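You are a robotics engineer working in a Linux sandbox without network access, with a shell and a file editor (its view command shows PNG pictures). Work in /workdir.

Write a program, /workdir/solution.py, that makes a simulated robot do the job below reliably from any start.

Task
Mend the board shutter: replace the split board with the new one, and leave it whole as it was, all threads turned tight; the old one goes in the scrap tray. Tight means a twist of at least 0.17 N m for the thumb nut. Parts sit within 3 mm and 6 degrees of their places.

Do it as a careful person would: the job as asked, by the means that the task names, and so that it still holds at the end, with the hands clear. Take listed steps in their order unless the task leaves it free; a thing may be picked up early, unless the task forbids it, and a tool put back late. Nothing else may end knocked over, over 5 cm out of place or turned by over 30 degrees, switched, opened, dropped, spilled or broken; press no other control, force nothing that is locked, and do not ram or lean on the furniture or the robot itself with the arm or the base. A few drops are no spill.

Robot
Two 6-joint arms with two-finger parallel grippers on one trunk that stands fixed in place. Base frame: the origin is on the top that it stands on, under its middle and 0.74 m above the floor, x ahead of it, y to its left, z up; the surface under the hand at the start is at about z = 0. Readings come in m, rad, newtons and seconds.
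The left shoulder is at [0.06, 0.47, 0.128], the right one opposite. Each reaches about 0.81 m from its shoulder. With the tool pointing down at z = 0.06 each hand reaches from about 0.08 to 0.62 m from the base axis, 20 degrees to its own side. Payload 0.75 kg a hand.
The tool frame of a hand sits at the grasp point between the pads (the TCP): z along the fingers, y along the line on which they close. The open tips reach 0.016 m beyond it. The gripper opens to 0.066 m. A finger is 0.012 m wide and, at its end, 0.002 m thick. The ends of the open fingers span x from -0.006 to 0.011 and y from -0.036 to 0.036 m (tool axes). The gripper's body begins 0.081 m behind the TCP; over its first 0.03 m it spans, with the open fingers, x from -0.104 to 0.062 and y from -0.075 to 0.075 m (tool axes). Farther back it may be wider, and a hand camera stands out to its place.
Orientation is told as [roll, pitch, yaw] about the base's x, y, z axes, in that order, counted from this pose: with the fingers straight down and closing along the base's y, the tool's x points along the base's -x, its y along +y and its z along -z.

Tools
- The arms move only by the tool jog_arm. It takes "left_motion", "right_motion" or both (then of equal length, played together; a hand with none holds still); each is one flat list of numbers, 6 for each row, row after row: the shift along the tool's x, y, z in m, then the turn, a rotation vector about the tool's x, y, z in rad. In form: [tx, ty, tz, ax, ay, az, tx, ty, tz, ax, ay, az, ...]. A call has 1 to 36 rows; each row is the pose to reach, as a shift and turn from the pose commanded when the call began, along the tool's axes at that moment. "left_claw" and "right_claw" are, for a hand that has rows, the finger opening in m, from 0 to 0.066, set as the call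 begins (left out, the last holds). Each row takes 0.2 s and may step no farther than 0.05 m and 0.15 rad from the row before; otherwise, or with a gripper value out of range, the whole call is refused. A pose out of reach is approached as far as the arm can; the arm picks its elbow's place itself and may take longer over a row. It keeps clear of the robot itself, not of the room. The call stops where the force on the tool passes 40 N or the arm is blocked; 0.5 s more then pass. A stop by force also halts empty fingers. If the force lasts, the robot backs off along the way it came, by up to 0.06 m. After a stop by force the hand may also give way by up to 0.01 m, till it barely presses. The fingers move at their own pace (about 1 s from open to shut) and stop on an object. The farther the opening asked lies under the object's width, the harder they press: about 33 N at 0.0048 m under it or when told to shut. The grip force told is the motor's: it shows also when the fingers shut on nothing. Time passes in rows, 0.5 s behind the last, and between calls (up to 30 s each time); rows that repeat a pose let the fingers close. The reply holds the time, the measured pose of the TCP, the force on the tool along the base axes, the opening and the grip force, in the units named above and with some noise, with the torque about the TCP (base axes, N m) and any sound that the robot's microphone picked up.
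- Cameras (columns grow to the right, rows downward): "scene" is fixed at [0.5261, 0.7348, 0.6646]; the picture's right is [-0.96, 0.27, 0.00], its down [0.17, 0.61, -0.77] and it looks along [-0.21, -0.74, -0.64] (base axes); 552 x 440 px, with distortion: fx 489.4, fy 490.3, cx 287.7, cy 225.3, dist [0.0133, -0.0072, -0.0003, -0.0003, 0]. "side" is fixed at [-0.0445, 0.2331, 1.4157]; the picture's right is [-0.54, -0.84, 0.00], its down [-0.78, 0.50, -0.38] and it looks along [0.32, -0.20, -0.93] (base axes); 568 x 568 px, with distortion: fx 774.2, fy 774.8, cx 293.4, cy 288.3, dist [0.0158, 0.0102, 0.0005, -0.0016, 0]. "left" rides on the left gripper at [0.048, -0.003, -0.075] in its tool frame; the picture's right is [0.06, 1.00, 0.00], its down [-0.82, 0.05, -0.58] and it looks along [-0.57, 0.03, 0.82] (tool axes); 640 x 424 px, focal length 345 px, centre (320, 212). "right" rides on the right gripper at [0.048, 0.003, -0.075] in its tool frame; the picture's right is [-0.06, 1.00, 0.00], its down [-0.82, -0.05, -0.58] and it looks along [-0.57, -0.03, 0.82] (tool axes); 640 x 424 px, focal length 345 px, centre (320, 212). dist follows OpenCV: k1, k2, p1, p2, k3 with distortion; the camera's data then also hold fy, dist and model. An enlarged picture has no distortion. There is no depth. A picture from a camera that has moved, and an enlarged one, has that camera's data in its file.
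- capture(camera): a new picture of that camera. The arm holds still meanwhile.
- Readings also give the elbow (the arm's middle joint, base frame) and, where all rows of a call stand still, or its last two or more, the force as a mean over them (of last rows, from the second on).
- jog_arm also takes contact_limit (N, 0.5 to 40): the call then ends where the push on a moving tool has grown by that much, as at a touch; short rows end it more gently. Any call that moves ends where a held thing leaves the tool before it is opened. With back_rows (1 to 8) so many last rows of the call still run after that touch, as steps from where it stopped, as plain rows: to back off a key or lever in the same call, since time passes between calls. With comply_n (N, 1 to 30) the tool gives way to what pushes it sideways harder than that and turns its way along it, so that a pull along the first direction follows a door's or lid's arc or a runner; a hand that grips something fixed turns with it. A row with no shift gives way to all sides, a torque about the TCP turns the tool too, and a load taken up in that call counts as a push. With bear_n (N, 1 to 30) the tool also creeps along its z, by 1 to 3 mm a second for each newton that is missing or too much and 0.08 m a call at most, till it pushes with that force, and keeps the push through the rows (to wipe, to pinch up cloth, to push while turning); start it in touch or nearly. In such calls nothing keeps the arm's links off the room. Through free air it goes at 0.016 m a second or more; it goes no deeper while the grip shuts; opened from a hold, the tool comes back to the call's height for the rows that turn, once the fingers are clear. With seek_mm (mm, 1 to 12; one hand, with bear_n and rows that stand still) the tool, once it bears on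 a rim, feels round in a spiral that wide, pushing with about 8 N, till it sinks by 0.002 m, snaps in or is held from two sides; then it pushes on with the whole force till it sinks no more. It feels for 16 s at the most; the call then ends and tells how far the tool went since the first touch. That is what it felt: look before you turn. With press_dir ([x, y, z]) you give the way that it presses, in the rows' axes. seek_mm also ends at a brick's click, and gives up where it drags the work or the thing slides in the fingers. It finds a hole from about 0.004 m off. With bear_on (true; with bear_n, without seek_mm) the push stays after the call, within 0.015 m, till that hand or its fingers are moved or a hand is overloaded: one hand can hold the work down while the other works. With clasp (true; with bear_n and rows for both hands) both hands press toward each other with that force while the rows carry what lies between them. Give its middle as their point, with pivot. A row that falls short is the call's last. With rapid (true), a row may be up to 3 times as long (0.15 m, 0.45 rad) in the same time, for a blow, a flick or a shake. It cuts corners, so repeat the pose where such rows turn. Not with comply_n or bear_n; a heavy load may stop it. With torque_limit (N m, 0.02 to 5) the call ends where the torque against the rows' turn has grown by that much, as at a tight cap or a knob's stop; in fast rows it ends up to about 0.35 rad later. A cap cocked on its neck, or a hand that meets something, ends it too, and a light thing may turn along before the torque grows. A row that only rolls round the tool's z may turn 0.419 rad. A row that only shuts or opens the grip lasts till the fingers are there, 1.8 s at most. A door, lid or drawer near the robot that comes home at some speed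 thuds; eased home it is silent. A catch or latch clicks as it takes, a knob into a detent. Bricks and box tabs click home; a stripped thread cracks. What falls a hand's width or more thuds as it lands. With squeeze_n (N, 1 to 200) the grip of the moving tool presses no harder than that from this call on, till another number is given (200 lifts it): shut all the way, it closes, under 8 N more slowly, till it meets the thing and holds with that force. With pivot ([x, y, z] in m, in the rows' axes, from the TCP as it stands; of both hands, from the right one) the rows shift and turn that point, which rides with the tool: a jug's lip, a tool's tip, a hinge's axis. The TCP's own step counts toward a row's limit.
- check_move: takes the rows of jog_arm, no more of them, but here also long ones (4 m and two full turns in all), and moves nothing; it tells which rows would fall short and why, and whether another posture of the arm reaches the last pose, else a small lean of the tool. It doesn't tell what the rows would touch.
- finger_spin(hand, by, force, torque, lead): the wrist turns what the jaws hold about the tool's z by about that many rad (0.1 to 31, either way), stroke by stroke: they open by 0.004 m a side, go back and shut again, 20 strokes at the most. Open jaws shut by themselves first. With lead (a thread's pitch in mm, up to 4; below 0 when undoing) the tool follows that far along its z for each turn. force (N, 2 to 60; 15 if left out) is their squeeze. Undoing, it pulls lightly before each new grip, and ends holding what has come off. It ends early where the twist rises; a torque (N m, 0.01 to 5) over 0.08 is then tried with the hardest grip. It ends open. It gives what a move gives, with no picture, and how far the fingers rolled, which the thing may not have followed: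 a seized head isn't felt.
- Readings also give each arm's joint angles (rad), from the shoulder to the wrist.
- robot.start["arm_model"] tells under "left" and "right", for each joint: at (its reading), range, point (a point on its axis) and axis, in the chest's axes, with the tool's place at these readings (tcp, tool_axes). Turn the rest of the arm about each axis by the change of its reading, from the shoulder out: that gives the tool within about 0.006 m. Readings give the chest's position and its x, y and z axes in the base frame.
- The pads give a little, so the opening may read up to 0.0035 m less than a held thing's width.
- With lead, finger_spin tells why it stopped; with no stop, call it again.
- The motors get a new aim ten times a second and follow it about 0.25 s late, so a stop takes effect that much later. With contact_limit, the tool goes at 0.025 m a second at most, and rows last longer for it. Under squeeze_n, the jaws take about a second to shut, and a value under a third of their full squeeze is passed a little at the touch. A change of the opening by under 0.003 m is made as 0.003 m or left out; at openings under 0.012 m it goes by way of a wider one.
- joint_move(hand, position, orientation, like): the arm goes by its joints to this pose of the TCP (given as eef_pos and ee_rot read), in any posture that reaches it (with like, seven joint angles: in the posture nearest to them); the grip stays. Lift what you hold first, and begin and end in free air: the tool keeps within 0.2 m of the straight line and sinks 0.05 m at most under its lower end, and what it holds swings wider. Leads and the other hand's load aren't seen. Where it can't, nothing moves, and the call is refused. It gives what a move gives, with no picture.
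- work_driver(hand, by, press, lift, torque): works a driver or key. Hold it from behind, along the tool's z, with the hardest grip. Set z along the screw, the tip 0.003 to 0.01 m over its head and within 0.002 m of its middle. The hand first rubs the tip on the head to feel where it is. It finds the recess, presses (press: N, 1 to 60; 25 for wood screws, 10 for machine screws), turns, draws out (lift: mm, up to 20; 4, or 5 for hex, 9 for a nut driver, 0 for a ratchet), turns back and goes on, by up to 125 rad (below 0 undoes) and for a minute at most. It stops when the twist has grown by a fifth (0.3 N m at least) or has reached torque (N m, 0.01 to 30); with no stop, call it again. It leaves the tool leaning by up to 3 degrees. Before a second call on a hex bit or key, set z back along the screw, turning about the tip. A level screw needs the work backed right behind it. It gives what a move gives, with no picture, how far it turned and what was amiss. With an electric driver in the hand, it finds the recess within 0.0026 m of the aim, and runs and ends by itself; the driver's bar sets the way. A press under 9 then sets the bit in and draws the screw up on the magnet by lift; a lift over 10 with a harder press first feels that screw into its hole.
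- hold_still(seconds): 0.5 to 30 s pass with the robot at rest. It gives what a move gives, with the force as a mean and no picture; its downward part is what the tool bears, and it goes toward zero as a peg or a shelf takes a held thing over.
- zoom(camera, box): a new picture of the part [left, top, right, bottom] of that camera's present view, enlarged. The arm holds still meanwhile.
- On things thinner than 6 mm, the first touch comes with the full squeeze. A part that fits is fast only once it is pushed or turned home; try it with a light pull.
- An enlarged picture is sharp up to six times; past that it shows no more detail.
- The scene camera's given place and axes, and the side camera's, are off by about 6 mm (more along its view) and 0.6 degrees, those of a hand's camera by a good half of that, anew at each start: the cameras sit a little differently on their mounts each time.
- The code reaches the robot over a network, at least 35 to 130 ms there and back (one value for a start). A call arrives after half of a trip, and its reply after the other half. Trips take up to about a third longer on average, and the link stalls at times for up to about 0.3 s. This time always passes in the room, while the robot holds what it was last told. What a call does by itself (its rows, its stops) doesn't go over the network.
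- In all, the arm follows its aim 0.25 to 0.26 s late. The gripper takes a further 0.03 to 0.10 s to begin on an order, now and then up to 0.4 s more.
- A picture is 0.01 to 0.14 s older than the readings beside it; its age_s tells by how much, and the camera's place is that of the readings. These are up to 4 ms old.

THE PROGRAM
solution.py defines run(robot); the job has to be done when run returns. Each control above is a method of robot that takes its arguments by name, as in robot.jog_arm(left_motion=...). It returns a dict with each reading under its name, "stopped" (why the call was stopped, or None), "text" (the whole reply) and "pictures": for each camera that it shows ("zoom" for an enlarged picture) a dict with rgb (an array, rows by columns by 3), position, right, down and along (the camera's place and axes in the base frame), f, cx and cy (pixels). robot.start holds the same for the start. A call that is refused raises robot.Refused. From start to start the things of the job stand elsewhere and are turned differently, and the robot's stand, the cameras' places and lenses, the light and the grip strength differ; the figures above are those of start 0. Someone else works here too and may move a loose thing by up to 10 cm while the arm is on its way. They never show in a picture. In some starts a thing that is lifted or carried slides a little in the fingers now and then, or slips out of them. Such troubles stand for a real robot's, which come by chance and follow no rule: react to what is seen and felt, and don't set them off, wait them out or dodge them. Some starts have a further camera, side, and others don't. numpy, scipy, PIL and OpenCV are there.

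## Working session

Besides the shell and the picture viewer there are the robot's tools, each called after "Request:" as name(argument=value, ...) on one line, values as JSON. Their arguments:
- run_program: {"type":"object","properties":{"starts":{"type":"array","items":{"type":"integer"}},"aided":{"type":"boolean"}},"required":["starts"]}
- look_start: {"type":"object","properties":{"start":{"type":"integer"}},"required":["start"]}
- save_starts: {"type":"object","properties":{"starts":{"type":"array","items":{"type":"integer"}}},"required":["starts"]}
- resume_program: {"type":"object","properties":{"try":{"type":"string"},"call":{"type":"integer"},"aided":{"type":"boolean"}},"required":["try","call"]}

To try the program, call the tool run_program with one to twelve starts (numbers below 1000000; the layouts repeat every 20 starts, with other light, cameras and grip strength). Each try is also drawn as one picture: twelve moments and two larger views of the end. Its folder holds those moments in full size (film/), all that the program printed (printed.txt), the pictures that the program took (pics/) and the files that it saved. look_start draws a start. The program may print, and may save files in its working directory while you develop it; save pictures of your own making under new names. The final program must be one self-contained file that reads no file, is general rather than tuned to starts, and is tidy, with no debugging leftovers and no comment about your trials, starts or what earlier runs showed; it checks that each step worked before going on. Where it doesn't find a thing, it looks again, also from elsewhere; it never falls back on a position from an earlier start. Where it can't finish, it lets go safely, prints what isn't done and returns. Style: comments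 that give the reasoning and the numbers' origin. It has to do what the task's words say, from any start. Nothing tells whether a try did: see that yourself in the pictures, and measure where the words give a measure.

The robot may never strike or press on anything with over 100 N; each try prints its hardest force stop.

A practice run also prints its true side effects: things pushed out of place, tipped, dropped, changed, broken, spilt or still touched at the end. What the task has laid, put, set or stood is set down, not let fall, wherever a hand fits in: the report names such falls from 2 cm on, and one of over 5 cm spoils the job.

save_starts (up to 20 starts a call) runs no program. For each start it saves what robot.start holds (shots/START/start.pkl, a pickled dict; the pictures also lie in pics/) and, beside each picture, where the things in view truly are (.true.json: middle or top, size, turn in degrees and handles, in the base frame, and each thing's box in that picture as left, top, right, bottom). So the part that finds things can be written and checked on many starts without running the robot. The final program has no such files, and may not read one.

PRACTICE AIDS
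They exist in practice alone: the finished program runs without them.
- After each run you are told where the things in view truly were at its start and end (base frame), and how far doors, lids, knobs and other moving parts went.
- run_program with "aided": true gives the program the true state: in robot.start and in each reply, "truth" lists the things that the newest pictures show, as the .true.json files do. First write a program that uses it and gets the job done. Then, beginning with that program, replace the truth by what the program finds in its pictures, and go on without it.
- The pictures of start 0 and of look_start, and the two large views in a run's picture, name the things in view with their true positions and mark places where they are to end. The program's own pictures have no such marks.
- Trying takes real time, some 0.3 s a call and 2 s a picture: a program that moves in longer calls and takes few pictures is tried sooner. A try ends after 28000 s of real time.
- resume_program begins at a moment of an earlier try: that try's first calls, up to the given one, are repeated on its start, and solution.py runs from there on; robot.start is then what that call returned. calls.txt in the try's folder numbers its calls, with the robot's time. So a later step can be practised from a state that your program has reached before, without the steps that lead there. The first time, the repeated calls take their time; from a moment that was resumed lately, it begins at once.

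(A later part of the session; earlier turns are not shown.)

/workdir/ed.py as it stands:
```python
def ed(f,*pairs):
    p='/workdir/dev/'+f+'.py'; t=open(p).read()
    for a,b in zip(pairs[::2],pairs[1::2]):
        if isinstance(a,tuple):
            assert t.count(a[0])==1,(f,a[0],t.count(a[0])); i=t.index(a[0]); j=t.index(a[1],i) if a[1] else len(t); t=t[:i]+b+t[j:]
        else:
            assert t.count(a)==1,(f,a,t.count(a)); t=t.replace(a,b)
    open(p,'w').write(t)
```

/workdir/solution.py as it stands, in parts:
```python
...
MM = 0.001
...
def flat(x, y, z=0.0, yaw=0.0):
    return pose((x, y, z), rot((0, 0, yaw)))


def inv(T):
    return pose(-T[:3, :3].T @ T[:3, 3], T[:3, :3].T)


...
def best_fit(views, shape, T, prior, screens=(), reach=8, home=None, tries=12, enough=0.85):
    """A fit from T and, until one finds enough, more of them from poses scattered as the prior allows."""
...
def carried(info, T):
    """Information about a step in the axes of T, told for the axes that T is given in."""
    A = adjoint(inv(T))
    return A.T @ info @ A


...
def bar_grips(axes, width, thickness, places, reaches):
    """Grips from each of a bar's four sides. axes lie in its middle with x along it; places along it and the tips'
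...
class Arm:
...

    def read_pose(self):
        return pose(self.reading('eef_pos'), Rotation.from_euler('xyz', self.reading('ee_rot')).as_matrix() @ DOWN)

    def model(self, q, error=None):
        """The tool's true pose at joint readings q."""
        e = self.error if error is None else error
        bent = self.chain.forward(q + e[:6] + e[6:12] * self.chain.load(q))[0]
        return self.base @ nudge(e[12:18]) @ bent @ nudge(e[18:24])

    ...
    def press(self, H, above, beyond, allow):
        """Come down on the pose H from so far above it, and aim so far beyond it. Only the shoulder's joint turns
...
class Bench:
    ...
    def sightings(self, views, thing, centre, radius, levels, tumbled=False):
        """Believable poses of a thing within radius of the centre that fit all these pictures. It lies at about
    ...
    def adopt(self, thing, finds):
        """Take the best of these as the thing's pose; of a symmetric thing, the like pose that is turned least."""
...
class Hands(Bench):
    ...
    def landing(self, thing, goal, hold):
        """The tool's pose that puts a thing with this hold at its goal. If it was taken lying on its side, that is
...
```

View /workdir/v/m.png

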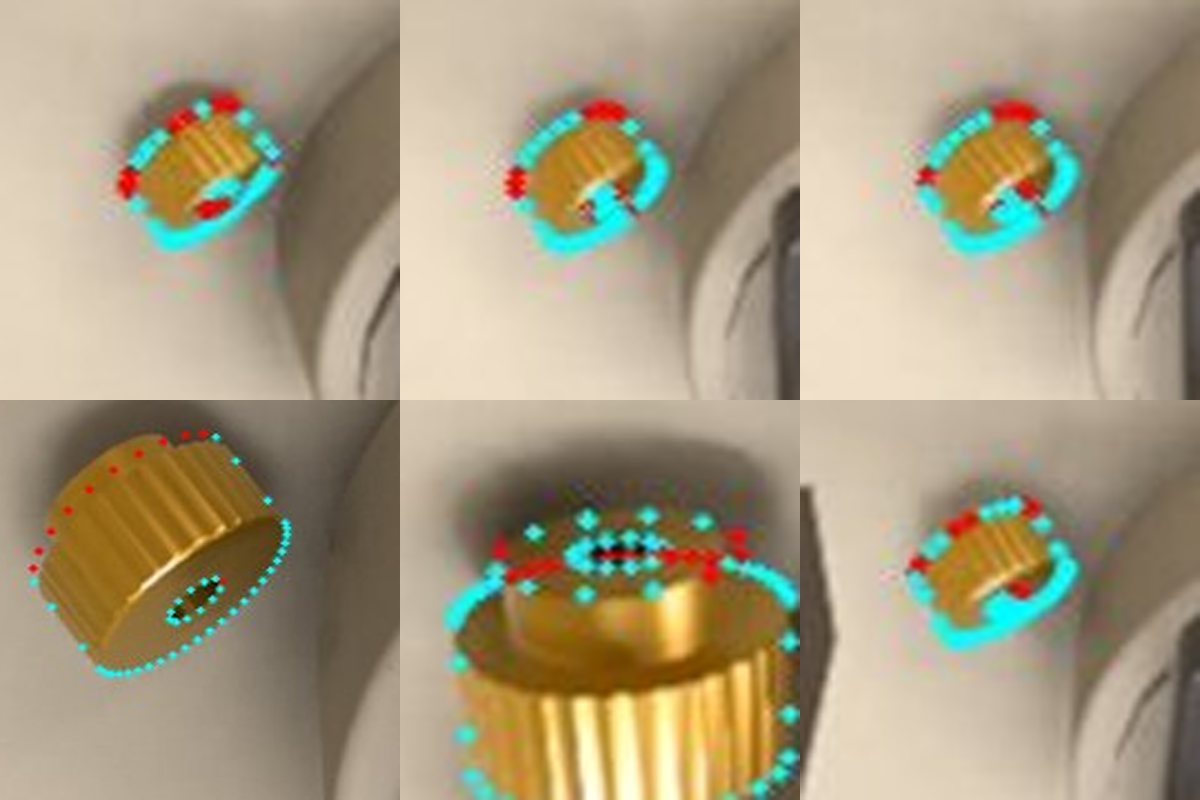

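```bash
cd /workdir; cat > /tmp/a.py <<'E'
from ed import ed
ed('run',"    troubles = (Trouble, Lost, robot.Refused)","    troubles = (Trouble, Lost, robot.Refused, np.linalg.LinAlgError)")
E
python3 - < /tmp/a.py; ./mk final; cp -r dev dev_v4; cp solution.py solution_v4.py; grep -nE "say\(|note\(|show\(|# dev|pickle|open\(|debug|mm\(|import " solution.py; python3 -m pyflakes solution.py 2>&1 | head; awk 'length>120' solution.py | cut -c1-160; python3 - <<'E'
import ast,re
src=open('/workdir/solution.py').read(); t=ast.parse(src)
names=[n.name for n in ast.walk(t) if isinstance(n,(ast.FunctionDef,ast.ClassDef))]+[x.id for n in t.body if isinstance(n,ast.Assign) for tt in n.targets for x in ast.walk(tt) if isinstance(x,ast.Name)]
print([n for n in set(names) if len(re.findall(r'\b'+n+r'\b',src))<2])
E
sed -n 1,30p solution.py
```

```text
1656 lines final
10:import numpy as np
11:import cv2
12:from scipy.spatial.transform import Rotation
python3.13: No module named pyflakes
            K = [np.array([[self.f, 0, self.c[0]], [0, fy, self.c[1]], [0, 0, 1]]) for fy in (pic.get('fy', self.f), self.f)]
    grips = bar_grips(flat(0, 0, 0.002), 0.030, 0.004, -0.0325 + np.array((0, 4, -4, 9, -9, 16, -16)) * MM, (0.008, 0.0055))
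        grids = [np.meshgrid(*(np.linspace(a, b, int((b - a) / 0.01) + 2) for a, b in zip(*box))) for box in self.shape.boxes]
    ERROR_SIZE = np.r_[[0.04] * 6, 1e-5, 0.002, 0.005, 0.012, 0.012, 1e-5, [0.004] * 3, [0.008] * 3, [0.0004] * 3, [0.003] * 3]
            best = best_fit([view], thing.shape, H @ arm.hold, carried(prior, inv(home) @ pads), [self.frame], 15, home, tries)
        arm.press(self.landing(thing, thing.rest, arm.hold), 0.003, 0.005, (0.0015, 0.0015, 0.0015, 0.015, 0.015, 0.015))
            if not self.adopt(thing, [f for view in views for f in self.sightings([view], thing, (0.05, 0), 0.4, [level])]):
['read_pose', 'run']
"""Mend the board shutter: take off the four thumb nuts and the two straps, lay the split board in the scrap tray,
fit the new board over the dowels, put the straps back over their studs, and screw the nuts down tight.

The arms are soft, and their readings are millimetres and degrees off, while the holes have under a millimetre of
play. So every picture from a hand is matched, edge by edge, to the two sound boards; that tells where the hand
truly is, and an error model of each arm is learnt from it. The same picture tells how a part sits in the fingers.
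After each step a picture has to show the part where it belongs. One that has slipped or been moved is looked for,
and taken up anew. Lengths are in m, angles in rad.
"""
import numpy as np
import cv2
from scipy.spatial.transform import Rotation

MM = 0.001
DEG = np.pi / 180
DOWN = np.diag([-1.0, 1.0, -1.0])  # tool axes with the fingers straight down, closing along y


class Trouble(Exception):
    """A step can't be finished."""


class Lost(Exception):
    """A thing has left the fingers, or isn't where it should be; it has to be taken up anew."""


# ---------------------------------------------------------------- rigid poses (4 x 4 matrices)

def pose(p=(0, 0, 0), R=None):
    T = np.eye(4)
```

```bash
cd /workdir; cat > /tmp/a.py <<'E'
from ed import ed
ed('arm',('''    def read_pose(self):''','''    def model('''),'',
'''    ERROR_SIZE = np.r_[[0.04] * 6, 1e-5, 0.002, 0.005, 0.012, 0.012, 1e-5, [0.004] * 3, [0.008] * 3, [0.0004] * 3, [0.003] * 3]
''','''    ERROR_SIZE = np.r_[[0.04] * 6,  # joint offsets: together they make the 2 to 6 degrees that a hand may be off
                       1e-5, 0.002, 0.005, 0.012, 0.012, 1e-5,  # sag in rad for each N m; none about upright axes
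                       [0.004] * 3, [0.008] * 3,  # the foot's shift and turn
                       [0.0004] * 3, [0.003] * 3]  # the tool's
''')
ed('vision',
'''            K = [np.array([[self.f, 0, self.c[0]], [0, fy, self.c[1]], [0, 0, 1]]) for fy in (pic.get('fy', self.f), self.f)]
''','''            K = [np.array([[self.f, 0, self.c[0]], [0, fy, self.c[1]], [0, 0, 1]])
                 for fy in (pic.get('fy', self.f), self.f)]
''')
ed('shapes',
'''    grips = bar_grips(flat(0, 0, 0.002), 0.030, 0.004, -0.0325 + np.array((0, 4, -4, 9, -9, 16, -16)) * MM, (0.008, 0.0055))
''','''    grips = bar_grips(flat(0, 0, 0.002), 0.030, 0.004, -0.0325 + np.array((0, 4, -4, 9, -9, 16, -16)) * MM,
                      (0.008, 0.0055))
''',
'''        grids = [np.meshgrid(*(np.linspace(a, b, int((b - a) / 0.01) + 2) for a, b in zip(*box))) for box in self.shape.boxes]
''','''        grids = [np.meshgrid(*(np.linspace(a, b, int((b - a) / 0.01) + 2) for a, b in zip(*box)))
                 for box in self.shape.boxes]
''')
ed('eyes',
'''            best = best_fit([view], thing.shape, H @ arm.hold, carried(prior, inv(home) @ pads), [self.frame], 15, home, tries)
''','''            best = best_fit([view], thing.shape, H @ arm.hold, carried(prior, inv(home) @ pads), [self.frame],
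                            15, home, tries)
''')
ed('job',
'''        arm.press(self.landing(thing, thing.rest, arm.hold), 0.003, 0.005, (0.0015, 0.0015, 0.0015, 0.015, 0.015, 0.015))
''','''        arm.press(self.landing(thing, thing.rest, arm.hold), 0.003, 0.005, (0.0015,) * 3 + (0.015,) * 3)
''',
'''            if not self.adopt(thing, [f for view in views for f in self.sightings([view], thing, (0.05, 0), 0.4, [level])]):
''','''            finds = [found for view in views for found in self.sightings([view], thing, (0.05, 0), 0.4, [level])]
            if not self.adopt(thing, finds):
''')
E
python3 - < /tmp/a.py; ./mk final; rm -rf dev_v4; cp -r dev dev_v4; cp solution.py solution_v4.py; awk 'length>120' solution.py | wc -l; python3 -c "
import runpy; runpy.run_path('/workdir/solution.py'); print('ok')"; cat build.py
```

```text
1661 lines final
0
ok
import sys,re
final=sys.argv[1]=='final'
mods='head geom link vision shapes arm eyes job run' if final else 'geom link_dev vision shapes arm eyes job run_dev'
out=''
for m in mods.split():
    t=re.sub(r'^from dev\..*\n','',open(f'dev/{m}.py').read(),flags=re.M)
    if final: t=re.sub(r'^.*  # dev\n','',t,flags=re.M)
    out+=t
open('solution.py','w').write(out)
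compile(out,'solution.py','exec')
print(len(out.split('\n')),'lines',sys.argv[1])
```

Request:
run_program(starts=[47,48,49,50,51,52,53,54,55,56,57,58])

```text
start 47: the program ran to its end; ended at 1221 s after 574 calls; force stops 0; side effects: none; picture: runs/028_start47/film.png
truly, at the start (base frame, m): new board middle [0.471, -0.275, 0.031], turned -90.0 degrees; strap hinge middle [0.289, 0.05, 0.053], turned -90.0 degrees; strap hinge middle [0.289, -0.16, 0.053], turned -90.0 degrees; thumb nut middle [0.229, 0.05, 0.056], turned -90.0 degrees; thumb nut middle [0.371, 0.05, 0.056], turned -90.0 degrees; thumb nut middle [0.229, -0.16, 0.056], turned -90.0 degrees; thumb nut middle [0.371, -0.16, 0.056], turned -90.0 degrees; split board middle [0.3, -0.055, 0.037], turned -90.0 degrees; scrap top [0.47, 0.18, 0.016], turned -90.0 degrees; board shutter middle [0.3, -0.055, 0.036], turned -90.0 degrees; repair jig board middle [0.346, -0.055, 0.012], turned -90.0 degrees; scrap tray middle [0.47, 0.18, 0.027], turned -90.0 degrees; nut dish middle [0.3, -0.365, 0.019], turned -90.0 degrees; leaflet middle [0.626, -0.055, 0.133], turned -90.0 degrees
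truly, at the end (base frame, m): new board middle [0.3, -0.056, 0.037], turned -90.0 degrees; strap hinge middle [0.288, 0.049, 0.053], turned -90.0 degrees; strap hinge middle [0.29, -0.16, 0.053], turned -90.0 degrees; thumb nut middle [0.228, 0.05, 0.056], turned -126.0 degrees; thumb nut middle [0.37, 0.05, 0.056], turned -124.0 degrees; thumb nut middle [0.229, -0.16, 0.056], turned -128.0 degrees; thumb nut middle [0.371, -0.16, 0.056], turned -127.0 degrees; split board middle [0.469, 0.182, 0.023], turned -90.0 degrees; scrap top [0.47, 0.18, 0.016], turned -90.0 degrees; nut dish middle [0.3, -0.365, 0.019], turned -90.0 degrees; scrap tray middle [0.47, 0.18, 0.027], turned -90.0 degrees; board shutter middle [0.3, -0.055, 0.036], turned -90.0 degrees; repair jig board middle [0.346, -0.055, 0.012], turned -90.0 degrees
The shutter is mended, and the split board lies in the scrap tray.

start 48: the program ran to its end; ended at 1166 s after 530 calls; force stops 0; side effects: none; picture: runs/028_start48/film.png
truly, at the start (base frame, m): new board middle [0.471, -0.275, 0.031], turned -90.0 degrees; strap hinge middle [0.289, 0.05, 0.053], turned -90.0 degrees; strap hinge middle [0.289, -0.16, 0.053], turned -90.0 degrees; thumb nut middle [0.229, 0.05, 0.056], turned -90.0 degrees; thumb nut middle [0.371, 0.05, 0.056], turned -90.0 degrees; thumb nut middle [0.229, -0.16, 0.056], turned -90.0 degrees; thumb nut middle [0.371, -0.16, 0.056], turned -90.0 degrees; split board middle [0.3, -0.055, 0.037], turned -90.0 degrees; scrap top [0.47, 0.18, 0.016], turned -90.0 degrees; board shutter middle [0.3, -0.055, 0.036], turned -90.0 degrees; nut dish middle [0.3, -0.365, 0.019], turned -90.0 degrees; repair jig board middle [0.346, -0.055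, 0.012], turned -90.0 degrees; scrap tray middle [0.47, 0.18, 0.027], turned -90.0 degrees; leaflet middle [0.626, -0.055, 0.133], turned -90.0 degrees
truly, at the end (base frame, m): new board middle [0.3, -0.055, 0.037], turned -90.0 degrees; strap hinge middle [0.288, 0.05, 0.053], turned -90.0 degrees; strap hinge middle [0.288, -0.159, 0.053], turned -90.0 degrees; thumb nut middle [0.228, 0.05, 0.056], turned -128.0 degrees; thumb nut middle [0.37, 0.05, 0.056], turned 171.0 degrees; thumb nut middle [0.229, -0.16, 0.056], turned -124.0 degrees; thumb nut middle [0.371, -0.16, 0.056], turned -127.0 degrees; split board middle [0.471, 0.179, 0.023], turned -90.0 degrees; scrap top [0.47, 0.18, 0.016], turned -90.0 degrees; nut dish middle [0.3, -0.365, 0.019], turned -90.0 degrees; roller sleeve middle [0.327, 0.682, 0.056], turned -90.0 degrees; paint caddy middle [0.311, 0.755, 0.036], turned -90.0 degrees; scrap tray middle [0.47, 0.18, 0.027], turned -90.0 degrees; board shutter middle [0.3, -0.055, 0.036], turned -90.0 degrees; repair jig board middle [0.346, -0.055, 0.012], turned -90.0 degrees
The shutter is mended, and the split board lies in the scrap tray.

start 49: the program ran to its end; ended at 1179 s after 549 calls; force stops 0; side effects: none; picture: runs/028_start49/film.png
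truly, at the start (base frame, m): new board middle [0.471, -0.275, 0.031], turned -90.0 degrees; strap hinge middle [0.289, 0.05, 0.053], turned -90.0 degrees; strap hinge middle [0.289, -0.16, 0.053], turned -90.0 degrees; thumb nut middle [0.229, 0.05, 0.056], turned -90.0 degrees; thumb nut middle [0.371, 0.05, 0.056], turned -90.0 degrees; thumb nut middle [0.229, -0.16, 0.056], turned -90.0 degrees; thumb nut middle [0.371, -0.16, 0.056], turned -90.0 degrees; split board middle [0.3, -0.055, 0.037], turned -90.0 degrees; scrap top [0.47, 0.18, 0.016], turned -90.0 degrees; board shutter middle [0.3, -0.055, 0.036], turned -90.0 degrees; repair jig board middle [0.346, -0.055, 0.012], turned -90.0 degrees; scrap tray middle [0.47, 0.18, 0.027], turned -90.0 degrees; leaflet middle [0.626, -0.055, 0.133], turned -90.0 degrees; nut dish middle [0.3, -0.365, 0.019], turned -90.0 degrees
truly, at the end (base frame, m): new board middle [0.299, -0.054, 0.037], turned -90.0 degrees; strap hinge middle [0.289, 0.049, 0.053], turned -90.0 degrees; strap hinge middle [0.288, -0.159, 0.053], turned -90.0 degrees; thumb nut middle [0.229, 0.05, 0.056], turned -125.0 degrees; thumb nut middle [0.371, 0.05, 0.056], turned 104.0 degrees; thumb nut middle [0.228, -0.16, 0.056], turned -129.0 degrees; thumb nut middle [0.37, -0.16, 0.056], turned -125.0 degrees; split board middle [0.469, 0.182, 0.023], turned -90.0 degrees; scrap top [0.47, 0.18, 0.016], turned -90.0 degrees; nut dish middle [0.3, -0.365, 0.019], turned -90.0 degrees; paint caddy middle [0.311, 0.755, 0.036], turned -90.0 degrees; scrap tray middle [0.47, 0.18, 0.027], turned -90.0 degrees; board shutter middle [0.3, -0.055, 0.036], turned -90.0 degrees; repair jig board middle [0.346, -0.055, 0.012], turned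 -90.0 degrees
The shutter is mended, and the split board lies in the scrap tray.

start 50: the program ran to its end; ended at 1264 s after 593 calls; force stops 0; side effects: none; picture: runs/028_start50/film.png
truly, at the start (base frame, m): new board middle [0.471, -0.275, 0.031], turned -90.0 degrees; strap hinge middle [0.289, 0.05, 0.053], turned -90.0 degrees; strap hinge middle [0.289, -0.16, 0.053], turned -90.0 degrees; thumb nut middle [0.229, 0.05, 0.056], turned -90.0 degrees; thumb nut middle [0.371, 0.05, 0.056], turned -90.0 degrees; thumb nut middle [0.229, -0.16, 0.056], turned -90.0 degrees; thumb nut middle [0.371, -0.16, 0.056], turned -90.0 degrees; split board middle [0.3, -0.055, 0.037], turned -90.0 degrees; scrap top [0.47, 0.18, 0.016], turned -90.0 degrees; board shutter middle [0.3, -0.055, 0.036], turned -90.0 degrees; repair jig board middle [0.346, -0.055, 0.012], turned -90.0 degrees; nut dish middle [0.3, -0.365, 0.019], turned -90.0 degrees; scrap tray middle [0.47, 0.18, 0.027], turned -90.0 degrees; leaflet middle [0.626, -0.055, 0.133], turned -90.0 degrees
truly, at the end (base frame, m): new board middle [0.3, -0.055, 0.037], turned -90.0 degrees; strap hinge middle [0.288, 0.05, 0.053], turned -90.0 degrees; strap hinge middle [0.289, -0.16, 0.053], turned -90.0 degrees; thumb nut middle [0.228, 0.049, 0.056], turned -125.0 degrees; thumb nut middle [0.37, 0.049, 0.056], turned -126.0 degrees; thumb nut middle [0.228, -0.161, 0.056], turned -126.0 degrees; thumb nut middle [0.37, -0.161, 0.056], turned -128.0 degrees; split board middle [0.47, 0.18, 0.023], turned -90.0 degrees; scrap top [0.47, 0.18, 0.016], turned -90.0 degrees; nut dish middle [0.3, -0.365, 0.019], turned -90.0 degrees; roller sleeve middle [0.327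, 0.682, 0.056], turned -90.0 degrees; blue tester pot middle [0.181, 0.682, 0.034], turned 0.0 degrees; roller sleeve middle [0.327, 0.755, 0.056], turned -90.0 degrees; sanding sponge middle [0.181, 0.755, 0.044], turned -180.0 degrees; paint caddy middle [0.311, 0.755, 0.036], turned -90.0 degrees; scrap tray middle [0.47, 0.18, 0.027], turned -90.0 degrees
The shutter is mended, and the split board lies in the scrap tray.

start 51: the program ran to its end; ended at 1152 s after 528 calls; force stops 0; side effects: none; picture: runs/028_start51/film.png
truly, at the start (base frame, m): new board middle [0.471, -0.275, 0.031], turned -90.0 degrees; strap hinge middle [0.289, 0.05, 0.053], turned -90.0 degrees; strap hinge middle [0.289, -0.16, 0.053], turned -90.0 degrees; thumb nut middle [0.229, 0.05, 0.056], turned -90.0 degrees; thumb nut middle [0.371, 0.05, 0.056], turned -90.0 degrees; thumb nut middle [0.229, -0.16, 0.056], turned -90.0 degrees; thumb nut middle [0.371, -0.16, 0.056], turned -90.0 degrees; split board middle [0.3, -0.055, 0.037], turned -90.0 degrees; scrap top [0.47, 0.18, 0.016], turned -90.0 degrees; board shutter middle [0.3, -0.055, 0.036], turned -90.0 degrees; nut dish middle [0.3, -0.365, 0.019], turned -90.0 degrees; repair jig board middle [0.346, -0.055, 0.012], turned -90.0 degrees; scrap tray middle [0.47, 0.18, 0.027], turned -90.0 degrees; leaflet middle [0.626, -0.055, 0.133], turned -90.0 degrees
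truly, at the end (base frame, m): new board middle [0.299, -0.054, 0.037], turned -90.0 degrees; strap hinge middle [0.289, 0.051, 0.053], turned -90.0 degrees; strap hinge middle [0.289, -0.158, 0.053], turned -90.0 degrees; thumb nut middle [0.228, 0.051, 0.056], turned -131.0 degrees; thumb nut middle [0.37, 0.051, 0.056], turned -126.0 degrees; thumb nut middle [0.228, -0.159, 0.056], turned -129.0 degrees; thumb nut middle [0.37, -0.159, 0.056], turned -127.0 degrees; split board middle [0.47, 0.18, 0.023], turned -90.0 degrees; scrap top [0.47, 0.18, 0.016], turned -90.0 degrees; nut dish middle [0.3, -0.365, 0.019], turned -90.0 degrees; scrap tray middle [0.47, 0.18, 0.027], turned -90.0 degrees; board shutter middle [0.299, -0.054, 0.036], turned -90.0 degrees; repair jig board middle [0.346, -0.055, 0.012], turned -90.0 degrees
The shutter is mended, and the split board lies in the scrap tray.

start 52: the program ran to its end; ended at 1628 s after 707 calls; force stops 0; side effects: none; picture: runs/028_start52/film.png
truly, at the start (base frame, m): new board middle [0.471, -0.275, 0.031], turned -90.0 degrees; strap hinge middle [0.289, 0.05, 0.053], turned -90.0 degrees; strap hinge middle [0.289, -0.16, 0.053], turned -90.0 degrees; thumb nut middle [0.229, 0.05, 0.056], turned -90.0 degrees; thumb nut middle [0.371, 0.05, 0.056], turned -90.0 degrees; thumb nut middle [0.229, -0.16, 0.056], turned -90.0 degrees; thumb nut middle [0.371, -0.16, 0.056], turned -90.0 degrees; split board middle [0.3, -0.055, 0.037], turned -90.0 degrees; scrap top [0.47, 0.18, 0.016], turned -90.0 degrees; board shutter middle [0.3, -0.055, 0.036], turned -90.0 degrees; repair jig board middle [0.346, -0.055, 0.012], turned -90.0 degrees; nut dish middle [0.3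, -0.365, 0.019], turned -90.0 degrees; scrap tray middle [0.47, 0.18, 0.027], turned -90.0 degrees; leaflet middle [0.626, -0.055, 0.133], turned -90.0 degrees
truly, at the end (base frame, m): new board middle [0.299, -0.055, 0.037], turned -90.0 degrees; strap hinge middle [0.288, 0.051, 0.053], turned -90.0 degrees; strap hinge middle [0.289, -0.158, 0.053], turned -90.0 degrees; thumb nut middle [0.229, 0.051, 0.056], turned -126.0 degrees; thumb nut middle [0.371, 0.05, 0.056], turned -126.0 degrees; thumb nut middle [0.225, -0.124, 0.056], turned -176.0 degrees; thumb nut middle [0.37, -0.16, 0.056], turned -127.0 degrees; split board middle [0.473, 0.182, 0.023], turned -90.0 degrees; scrap top [0.47, 0.18, 0.016], turned -90.0 degrees; nut dish middle [0.3, -0.365, 0.019], turned -90.0 degrees; scrap tray middle [0.47, 0.18, 0.027], turned -90.0 degrees; board shutter middle [0.3, -0.054, 0.036], turned -90.0 degrees; repair jig board middle [0.346, -0.055, 0.012], turned -90.0 degrees
Stopped: no picture shows the near right nut. Not done: fit and tighten the near right nut.

start 53: the program ran to its end; ended at 1354 s after 603 calls; force stops 0; side effects: none; picture: runs/028_start53/film.png
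truly, at the start (base frame, m): new board middle [0.471, -0.275, 0.031], turned -90.0 degrees; strap hinge middle [0.289, 0.05, 0.053], turned -90.0 degrees; strap hinge middle [0.289, -0.16, 0.053], turned -90.0 degrees; thumb nut middle [0.229, 0.05, 0.056], turned -90.0 degrees; thumb nut middle [0.371, 0.05, 0.056], turned -90.0 degrees; thumb nut middle [0.229, -0.16, 0.056], turned -90.0 degrees; thumb nut middle [0.371, -0.16, 0.056], turned -90.0 degrees; split board middle [0.3, -0.055, 0.037], turned -90.0 degrees; scrap top [0.47, 0.18, 0.016], turned -90.0 degrees; board shutter middle [0.3, -0.055, 0.036], turned -90.0 degrees; scrap tray middle [0.47, 0.18, 0.027], turned -90.0 degrees; repair jig board middle [0.346, -0.055, 0.012], turned -90.0 degrees; nut dish middle [0.3, -0.365, 0.019], turned -90.0 degrees; leaflet middle [0.626, -0.055, 0.133], turned -90.0 degrees
truly, at the end (base frame, m): new board middle [0.3, -0.056, 0.037], turned -90.0 degrees; strap hinge middle [0.289, 0.05, 0.053], turned -90.0 degrees; strap hinge middle [0.288, -0.159, 0.053], turned -90.0 degrees; thumb nut middle [0.229, 0.05, 0.056], turned -127.0 degrees; thumb nut middle [0.371, 0.05, 0.056], turned -170.0 degrees; thumb nut middle [0.228, -0.16, 0.056], turned -127.0 degrees; thumb nut middle [0.37, -0.16, 0.056], turned -124.0 degrees; split board middle [0.471, 0.182, 0.023], turned -90.0 degrees; scrap top [0.47, 0.18, 0.016], turned -90.0 degrees; nut dish middle [0.3, -0.365, 0.019], turned -90.0 degrees; paint caddy middle [0.311, 0.755, 0.036], turned -90.0 degrees; scrap tray middle [0.47, 0.18, 0.027], turned -90.0 degrees; board shutter middle [0.3, -0.055, 0.036], turned -90.0 degrees; repair jig board middle [0.346, -0.055, 0.012], turned -90.0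 degrees
The shutter is mended, and the split board lies in the scrap tray.

start 54: the program ran to its end; ended at 1093 s after 505 calls; force stops 0; side effects: none; picture: runs/028_start54/film.png
truly, at the start (base frame, m): new board middle [0.471, -0.275, 0.031], turned -90.0 degrees; strap hinge middle [0.289, 0.05, 0.053], turned -90.0 degrees; strap hinge middle [0.289, -0.16, 0.053], turned -90.0 degrees; thumb nut middle [0.229, 0.05, 0.056], turned -90.0 degrees; thumb nut middle [0.371, 0.05, 0.056], turned -90.0 degrees; thumb nut middle [0.229, -0.16, 0.056], turned -90.0 degrees; thumb nut middle [0.371, -0.16, 0.056], turned -90.0 degrees; split board middle [0.3, -0.055, 0.037], turned -90.0 degrees; scrap top [0.47, 0.18, 0.016], turned -90.0 degrees; board shutter middle [0.3, -0.055, 0.036], turned -90.0 degrees; repair jig board middle [0.346, -0.055, 0.012], turned -90.0 degrees; scrap tray middle [0.47, 0.18, 0.027], turned -90.0 degrees; nut dish middle [0.3, -0.365, 0.019], turned -90.0 degrees; leaflet middle [0.626, -0.055, 0.133], turned -90.0 degrees
truly, at the end (base frame, m): new board middle [0.3, -0.055, 0.037], turned -90.0 degrees; strap hinge middle [0.288, 0.05, 0.053], turned -90.0 degrees; strap hinge middle [0.288, -0.161, 0.053], turned -90.0 degrees; thumb nut middle [0.228, 0.05, 0.056], turned -126.0 degrees; thumb nut middle [0.37, 0.05, 0.056], turned -126.0 degrees; thumb nut middle [0.228, -0.16, 0.056], turned -122.0 degrees; thumb nut middle [0.37, -0.16, 0.056], turned -124.0 degrees; split board middle [0.473, 0.178, 0.023], turned -90.0 degrees; scrap top [0.47, 0.18, 0.016], turned -90.0 degrees; nut dish middle [0.3, -0.365, 0.019], turned -90.0 degrees; scrap tray middle [0.47, 0.18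, 0.027], turned -90.0 degrees; board shutter middle [0.299, -0.055, 0.036], turned -90.0 degrees; repair jig board middle [0.346, -0.055, 0.012], turned -90.0 degrees
The shutter is mended, and the split board lies in the scrap tray.

start 55: the program ran to its end; ended at 1226 s after 547 calls; force stops 0; side effects: none; picture: runs/028_start55/film.png
truly, at the start (base frame, m): new board middle [0.471, -0.275, 0.031], turned -90.0 degrees; strap hinge middle [0.289, 0.05, 0.053], turned -90.0 degrees; strap hinge middle [0.289, -0.16, 0.053], turned -90.0 degrees; thumb nut middle [0.229, 0.05, 0.056], turned -90.0 degrees; thumb nut middle [0.371, 0.05, 0.056], turned -90.0 degrees; thumb nut middle [0.229, -0.16, 0.056], turned -90.0 degrees; thumb nut middle [0.371, -0.16, 0.056], turned -90.0 degrees; split board middle [0.3, -0.055, 0.037], turned -90.0 degrees; scrap top [0.47, 0.18, 0.016], turned -90.0 degrees; board shutter middle [0.3, -0.055, 0.036], turned -90.0 degrees; repair jig board middle [0.346, -0.055, 0.012], turned -90.0 degrees; scrap tray middle [0.47, 0.18, 0.027], turned -90.0 degrees; nut dish middle [0.3, -0.365, 0.019], turned -90.0 degrees; leaflet middle [0.626, -0.055, 0.133], turned -90.0 degrees
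truly, at the end (base frame, m): new board middle [0.3, -0.054, 0.037], turned -90.0 degrees; strap hinge middle [0.289, 0.051, 0.053], turned -90.0 degrees; strap hinge middle [0.288, -0.16, 0.053], turned -90.0 degrees; thumb nut middle [0.228, 0.051, 0.056], turned -128.0 degrees; thumb nut middle [0.37, 0.051, 0.056], turned -125.0 degrees; thumb nut middle [0.229, -0.159, 0.056], turned -126.0 degrees; thumb nut middle [0.371, -0.159, 0.056], turned -127.0 degrees; split board middle [0.47, 0.181, 0.023], turned -90.0 degrees; scrap top [0.47, 0.18, 0.016], turned -90.0 degrees; nut dish middle [0.3, -0.365, 0.019], turned -90.0 degrees; scrap tray middle [0.47, 0.18, 0.027], turned -90.0 degrees; board shutter middle [0.3, -0.054, 0.036], turned -90.0 degrees; repair jig board middle [0.346, -0.055, 0.012], turned -90.0 degrees
The shutter is mended, and the split board lies in the scrap tray.

start 56: the program ran to its end; ended at 1152 s after 504 calls; force stops 0; side effects: none; picture: runs/028_start56/film.png
truly, at the start (base frame, m): new board middle [0.471, -0.275, 0.031], turned -90.0 degrees; strap hinge middle [0.289, 0.05, 0.053], turned -90.0 degrees; strap hinge middle [0.289, -0.16, 0.053], turned -90.0 degrees; thumb nut middle [0.229, 0.05, 0.056], turned -90.0 degrees; thumb nut middle [0.371, 0.05, 0.056], turned -90.0 degrees; thumb nut middle [0.229, -0.16, 0.056], turned -90.0 degrees; thumb nut middle [0.371, -0.16, 0.056], turned -90.0 degrees; split board middle [0.3, -0.055, 0.037], turned -90.0 degrees; scrap top [0.47, 0.18, 0.016], turned -90.0 degrees; board shutter middle [0.3, -0.055, 0.036], turned -90.0 degrees; nut dish middle [0.3, -0.365, 0.019], turned -90.0 degrees; repair jig board middle [0.346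, -0.055, 0.012], turned -90.0 degrees; scrap tray middle [0.47, 0.18, 0.027], turned -90.0 degrees; leaflet middle [0.626, -0.055, 0.133], turned -90.0 degrees
truly, at the end (base frame, m): new board middle [0.3, -0.056, 0.037], turned -90.0 degrees; strap hinge middle [0.289, 0.05, 0.053], turned -90.0 degrees; strap hinge middle [0.289, -0.16, 0.053], turned -90.0 degrees; thumb nut middle [0.23, 0.05, 0.056], turned -125.0 degrees; thumb nut middle [0.372, 0.049, 0.056], turned -123.0 degrees; thumb nut middle [0.229, -0.16, 0.056], turned -128.0 degrees; thumb nut middle [0.371, -0.161, 0.056], turned -126.0 degrees; split board middle [0.471, 0.182, 0.023], turned -90.0 degrees; scrap top [0.47, 0.18, 0.016], turned -90.0 degrees; nut dish middle [0.3, -0.365, 0.019], turned -90.0 degrees; scrap tray middle [0.47, 0.18, 0.027], turned -90.0 degrees; board shutter middle [0.3, -0.056, 0.036], turned -90.0 degrees; repair jig board middle [0.346, -0.055, 0.012], turned -90.0 degrees
The shutter is mended, and the split board lies in the scrap tray.

start 57: the program ran to its end; ended at 1206 s after 579 calls; force stops 0; side effects: none; picture: runs/028_start57/film.png
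truly, at the start (base frame, m): new board middle [0.471, -0.275, 0.031], turned -90.0 degrees; strap hinge middle [0.289, 0.05, 0.053], turned -90.0 degrees; strap hinge middle [0.289, -0.16, 0.053], turned -90.0 degrees; thumb nut middle [0.229, 0.05, 0.056], turned -90.0 degrees; thumb nut middle [0.371, 0.05, 0.056], turned -90.0 degrees; thumb nut middle [0.229, -0.16, 0.056], turned -90.0 degrees; thumb nut middle [0.371, -0.16, 0.056], turned -90.0 degrees; split board middle [0.3, -0.055, 0.037], turned -90.0 degrees; scrap top [0.47, 0.18, 0.016], turned -90.0 degrees; board shutter middle [0.3, -0.055, 0.036], turned -90.0 degrees; repair jig board middle [0.346, -0.055, 0.012], turned -90.0 degrees; nut dish middle [0.3, -0.365, 0.019], turned -90.0 degrees; scrap tray middle [0.47, 0.18, 0.027], turned -90.0 degrees; leaflet middle [0.626, -0.055, 0.133], turned -90.0 degrees
truly, at the end (base frame, m): new board middle [0.3, -0.053, 0.037], turned -90.0 degrees; strap hinge middle [0.289, 0.051, 0.053], turned -90.0 degrees; strap hinge middle [0.289, -0.159, 0.053], turned -90.0 degrees; thumb nut middle [0.229, 0.051, 0.056], turned -127.0 degrees; thumb nut middle [0.371, 0.051, 0.056], turned -129.0 degrees; thumb nut middle [0.228, -0.159, 0.056], turned -130.0 degrees; thumb nut middle [0.37, -0.159, 0.056], turned -126.0 degrees; split board middle [0.471, 0.183, 0.023], turned -90.0 degrees; scrap top [0.47, 0.18, 0.016], turned -90.0 degrees; nut dish middle [0.3, -0.365, 0.019], turned -90.0 degrees; scrap tray middle [0.47, 0.18, 0.027], turned -90.0 degrees; board shutter middle [0.3, -0.054, 0.036], turned -90.0 degrees; repair jig board middle [0.346, -0.055, 0.012], turned -90.0 degrees
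The shutter is mended, and the split board lies in the scrap tray.

start 58: the program ran to its end; ended at 1197 s after 533 calls; force stops 0; side effects: none; picture: runs/028_start58/film.png
truly, at the start (base frame, m): new board middle [0.471, -0.275, 0.031], turned -90.0 degrees; strap hinge middle [0.289, 0.05, 0.053], turned -90.0 degrees; strap hinge middle [0.289, -0.16, 0.053], turned -90.0 degrees; thumb nut middle [0.229, 0.05, 0.056], turned -90.0 degrees; thumb nut middle [0.371, 0.05, 0.056], turned -90.0 degrees; thumb nut middle [0.229, -0.16, 0.056], turned -90.0 degrees; thumb nut middle [0.371, -0.16, 0.056], turned -90.0 degrees; split board middle [0.3, -0.055, 0.037], turned -90.0 degrees; scrap top [0.47, 0.18, 0.016], turned -90.0 degrees; board shutter middle [0.3, -0.055, 0.036], turned -90.0 degrees; scrap tray middle [0.47, 0.18, 0.027], turned -90.0 degrees; repair jig board middle [0.346, -0.055, 0.012], turned -90.0 degrees; nut dish middle [0.3, -0.365, 0.019], turned -90.0 degrees; leaflet middle [0.626, -0.055, 0.133], turned -90.0 degrees
truly, at the end (base frame, m): new board middle [0.3, -0.054, 0.037], turned -90.0 degrees; strap hinge middle [0.289, 0.05, 0.053], turned -90.0 degrees; strap hinge middle [0.288, -0.159, 0.053], turned -90.0 degrees; thumb nut middle [0.228, 0.051, 0.056], turned -126.0 degrees; thumb nut middle [0.37, 0.051, 0.056], turned -125.0 degrees; thumb nut middle [0.229, -0.159, 0.056], turned -128.0 degrees; thumb nut middle [0.371, -0.159, 0.056], turned -126.0 degrees; split board middle [0.469, 0.181, 0.023], turned -90.0 degrees; scrap top [0.47, 0.18, 0.016], turned -90.0 degrees; nut dish middle [0.3, -0.365, 0.019], turned -90.0 degrees; scrap tray middle [0.47, 0.18, 0.027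], turned -90.0 degrees; paint caddy middle [0.311, 0.755, 0.036], turned -90.0 degrees; board shutter middle [0.3, -0.054, 0.036], turned -90.0 degrees; repair jig board middle [0.346, -0.055, 0.012], turned -90.0 degrees
The shutter is mended, and the split board lies in the scrap tray.
```

```bash
cd /workdir; cmp solution.py solution_v4.py && echo same; ls runs/028_start52/; ls runs/028_start52/pics | wc -l; ls runs/028_start52/pics | grep png | tail -75 | tr '\n' ' '; echo; awk '{print}' runs/028_start52/calls.txt | sed -n '560,640p' | awk '{printf "%s:%s:%s ", $1,$2,substr($4,1,3)}'
```

```text
same
calls.txt
film
film.png
pics
printed.txt
solution.py
370
606_left.png 608_left.png 611_right.png 614_right.png 616_right.png 618_left.png 620_left.png 622_left.png 625_right.png 627_right.png 629_right.png 631_right.png 633_right.png 635_right.png 636_zoom.png 639_right.png 641_right.png 643_right.png 645_right.png 647_right.png 649_right.png 651_right.png 653_right.png 655_right.png 657_right.png 659_right.png 661_right.png 663_right.png 665_right.png 667_right.png 669_right.png 673_left.png 675_left.png 677_left.png 678_zoom.png 681_right.png 683_right.png 685_right.png 687_right.png 689_right.png 691_right.png 693_right.png 696_left.png 698_left.png 700_left.png 704_right.png 706_right.png 708_right.png 710_right.png 712_right.png 714_right.png 716_right.png 718_right.png 720_right.png 722_left.png 724_left.png 726_left.png 728_left.png 730_left.png 732_left.png 736_right.png 738_right.png 740_right.png 742_right.png 744_right.png 746_right.png 749_left.png 751_left.png 753_left.png 755_left.png 757_left.png 759_left.png 761_left.png 763_left.png 765_left.png 
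560:1236.8:cap 561:1248.2:jog 562:1248.2:cap 563:1250.6:jog 564:1250.7:cap 565:1253.3:jog 566:1253.4:cap 567:1264.2:jog 568:1269.8:jog 569:1269.9:cap 570:1273.3:jog 571:1273.3:cap 572:1277.3:jog 573:1277.3:cap 574:1288.1:jog 575:1288.1:cap 576:1290.6:jog 577:1290.6:cap 578:1293.0:jog 579:1293.1:cap 580:1298.0:zoo 581:1302.7:jog 582:1302.7:cap 583:1307.6:jog 584:1307.6:cap 585:1310.1:jog 586:1310.1:cap 587:1312.5:jog 588:1312.6:cap 589:1321.6:jog 590:1321.6:cap 591:1324.1:jog 592:1324.1:cap 593:1326.6:jog 594:1326.7:cap 595:1335.5:jog 596:1335.5:cap 597:1337.9:jog 598:1338.0:cap 599:1340.4:jog 600:1340.5:cap 601:1349.8:jog 602:1349.8:cap 603:1353.2:jog 604:1353.3:cap 605:1356.6:jog 606:1356.6:cap 607:1364.6:jog 608:1364.7:cap 609:1367.1:jog 610:1367.1:cap 611:1369.7:jog 612:1369.7:cap 613:1377.9:jog 614:1383.1:jog 615:1383.1:cap 616:1385.6:jog 617:1385.6:cap 618:1388.0:jog 619:1388.1:cap 620:1394.0:zoo 621:1399.3:jog 622:1404.5:jog 623:1404.5:cap 624:1409.6:jog 625:1409.6:cap 626:1412.0:jog 627:1412.1:cap 628:1414.6:jog 629:1414.6:cap 630:1422.7:jog 631:1422.8:cap 632:1425.2:jog 633:1425.2:cap 634:1427.8:jog 635:1427.8:cap 636:1437.0:jog 637:1442.2:jog 638:1442.3:cap 639:1444.8:jog 640:1444.9:cap 
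```

View /workdir/runs/028_start52/film.png

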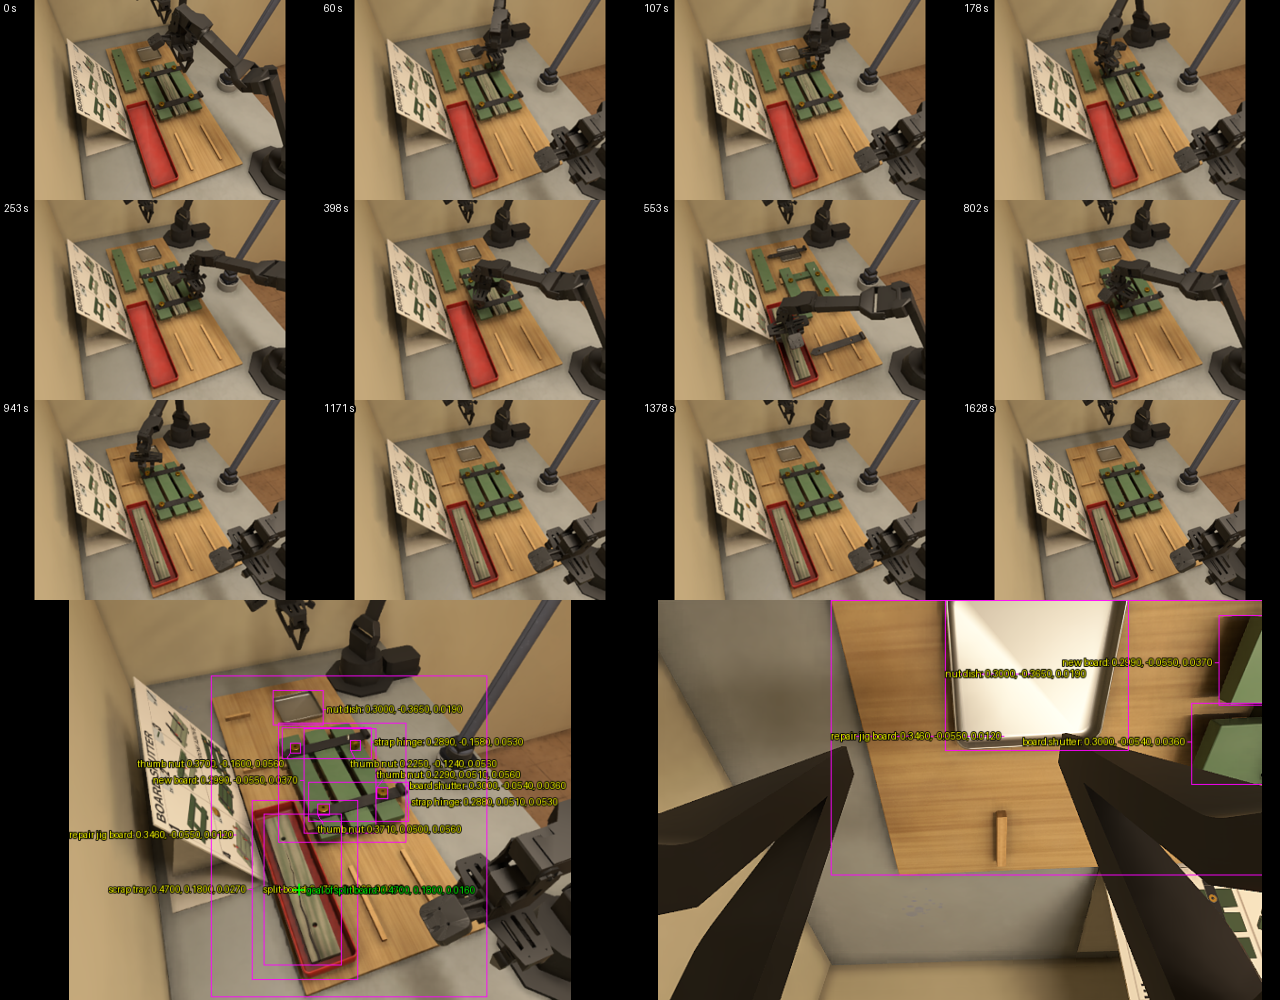

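```bash
cd /workdir; sed -n '505,562p' runs/028_start52/calls.txt | awk '{printf "%s:%s:%s ", $1,$2,substr($4,1,3)}'; echo; python3 - <<'E'
import glob,cv2,numpy as np
calls=[l.split() for l in open('runs/028_start52/calls.txt') if l[0].isdigit()]
pc=[int(c[0]) for c in calls if c[3] in('capture','zoom')]
files=sorted(f for f in glob.glob('runs/028_start52/pics/*.png') if not f.split('/')[-1].startswith('000'))
print(len(pc),len(files))
sel=[(c,f) for c,f in zip(pc,files) if 505<=c<=560]
print([(c,f.split('/')[-1]) for c,f in sel])
ims=[]
for c,f in sel[-20:]:
    im=cv2.imread(f); im=(255*(im/255.)**.7).astype(np.uint8); im=cv2.resize(im,(400,265)); cv2.putText(im,str(c),(5,20),0,.7,(0,255,255),2); ims.append(im)
while len(ims)%4: ims.append(ims[0]*0)
cv2.imwrite('v/m.png',np.vstack([np.hstack(ims[i:i+4]) for i in range(0,len(ims),4)]))
E
```

```text
505:1091.8:jog 506:1091.8:cap 507:1096.0:jog 508:1096.1:cap 509:1098.5:jog 510:1098.5:cap 511:1105.0:zoo 512:1110.4:jog 513:1115.8:jog 514:1115.9:cap 515:1120.9:jog 516:1120.9:cap 517:1123.3:jog 518:1123.4:cap 519:1125.9:jog 520:1126.0:cap 521:1134.9:jog 522:1134.9:cap 523:1137.4:jog 524:1137.4:cap 525:1139.9:jog 526:1140.0:cap 527:1149.9:jog 528:1155.1:jog 529:1155.2:cap 530:1157.7:jog 531:1157.7:cap 532:1160.2:jog 533:1160.3:cap 534:1171.0:jog 535:1175.8:jog 536:1175.8:cap 537:1178.3:jog 538:1178.3:cap 539:1180.9:jog 540:1180.9:cap 541:1191.4:jog 542:1191.5:cap 543:1193.9:jog 544:1194.0:cap 545:1196.4:jog 546:1196.4:cap 547:1205.9:jog 548:1210.5:jog 549:1210.5:cap 550:1211.6:jog 551:1211.6:cap 552:1214.1:jog 553:1214.2:cap 554:1227.5:jog 555:1229.9:jog 556:1229.9:cap 557:1233.4:jog 558:1233.5:cap 559:1236.8:jog 560:1236.8:cap 561:1248.2:jog 562:1248.2:cap 
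181 181
[(506, '559_left.png'), (508, '561_left.png'), (510, '563_left.png'), (511, '564_zoom.png'), (514, '568_right.png'), (516, '570_right.png'), (518, '572_right.png'), (520, '574_right.png'), (522, '576_right.png'), (524, '578_right.png'), (526, '580_right.png'), (529, '583_left.png'), (531, '585_left.png'), (533, '587_left.png'), (536, '591_right.png'), (538, '593_right.png'), (540, '595_right.png'), (542, '597_right.png'), (544, '599_right.png'), (546, '601_right.png'), (549, '604_left.png'), (551, '606_left.png'), (553, '608_left.png'), (556, '611_right.png'), (558, '614_right.png'), (560, '616_right.png')]
```

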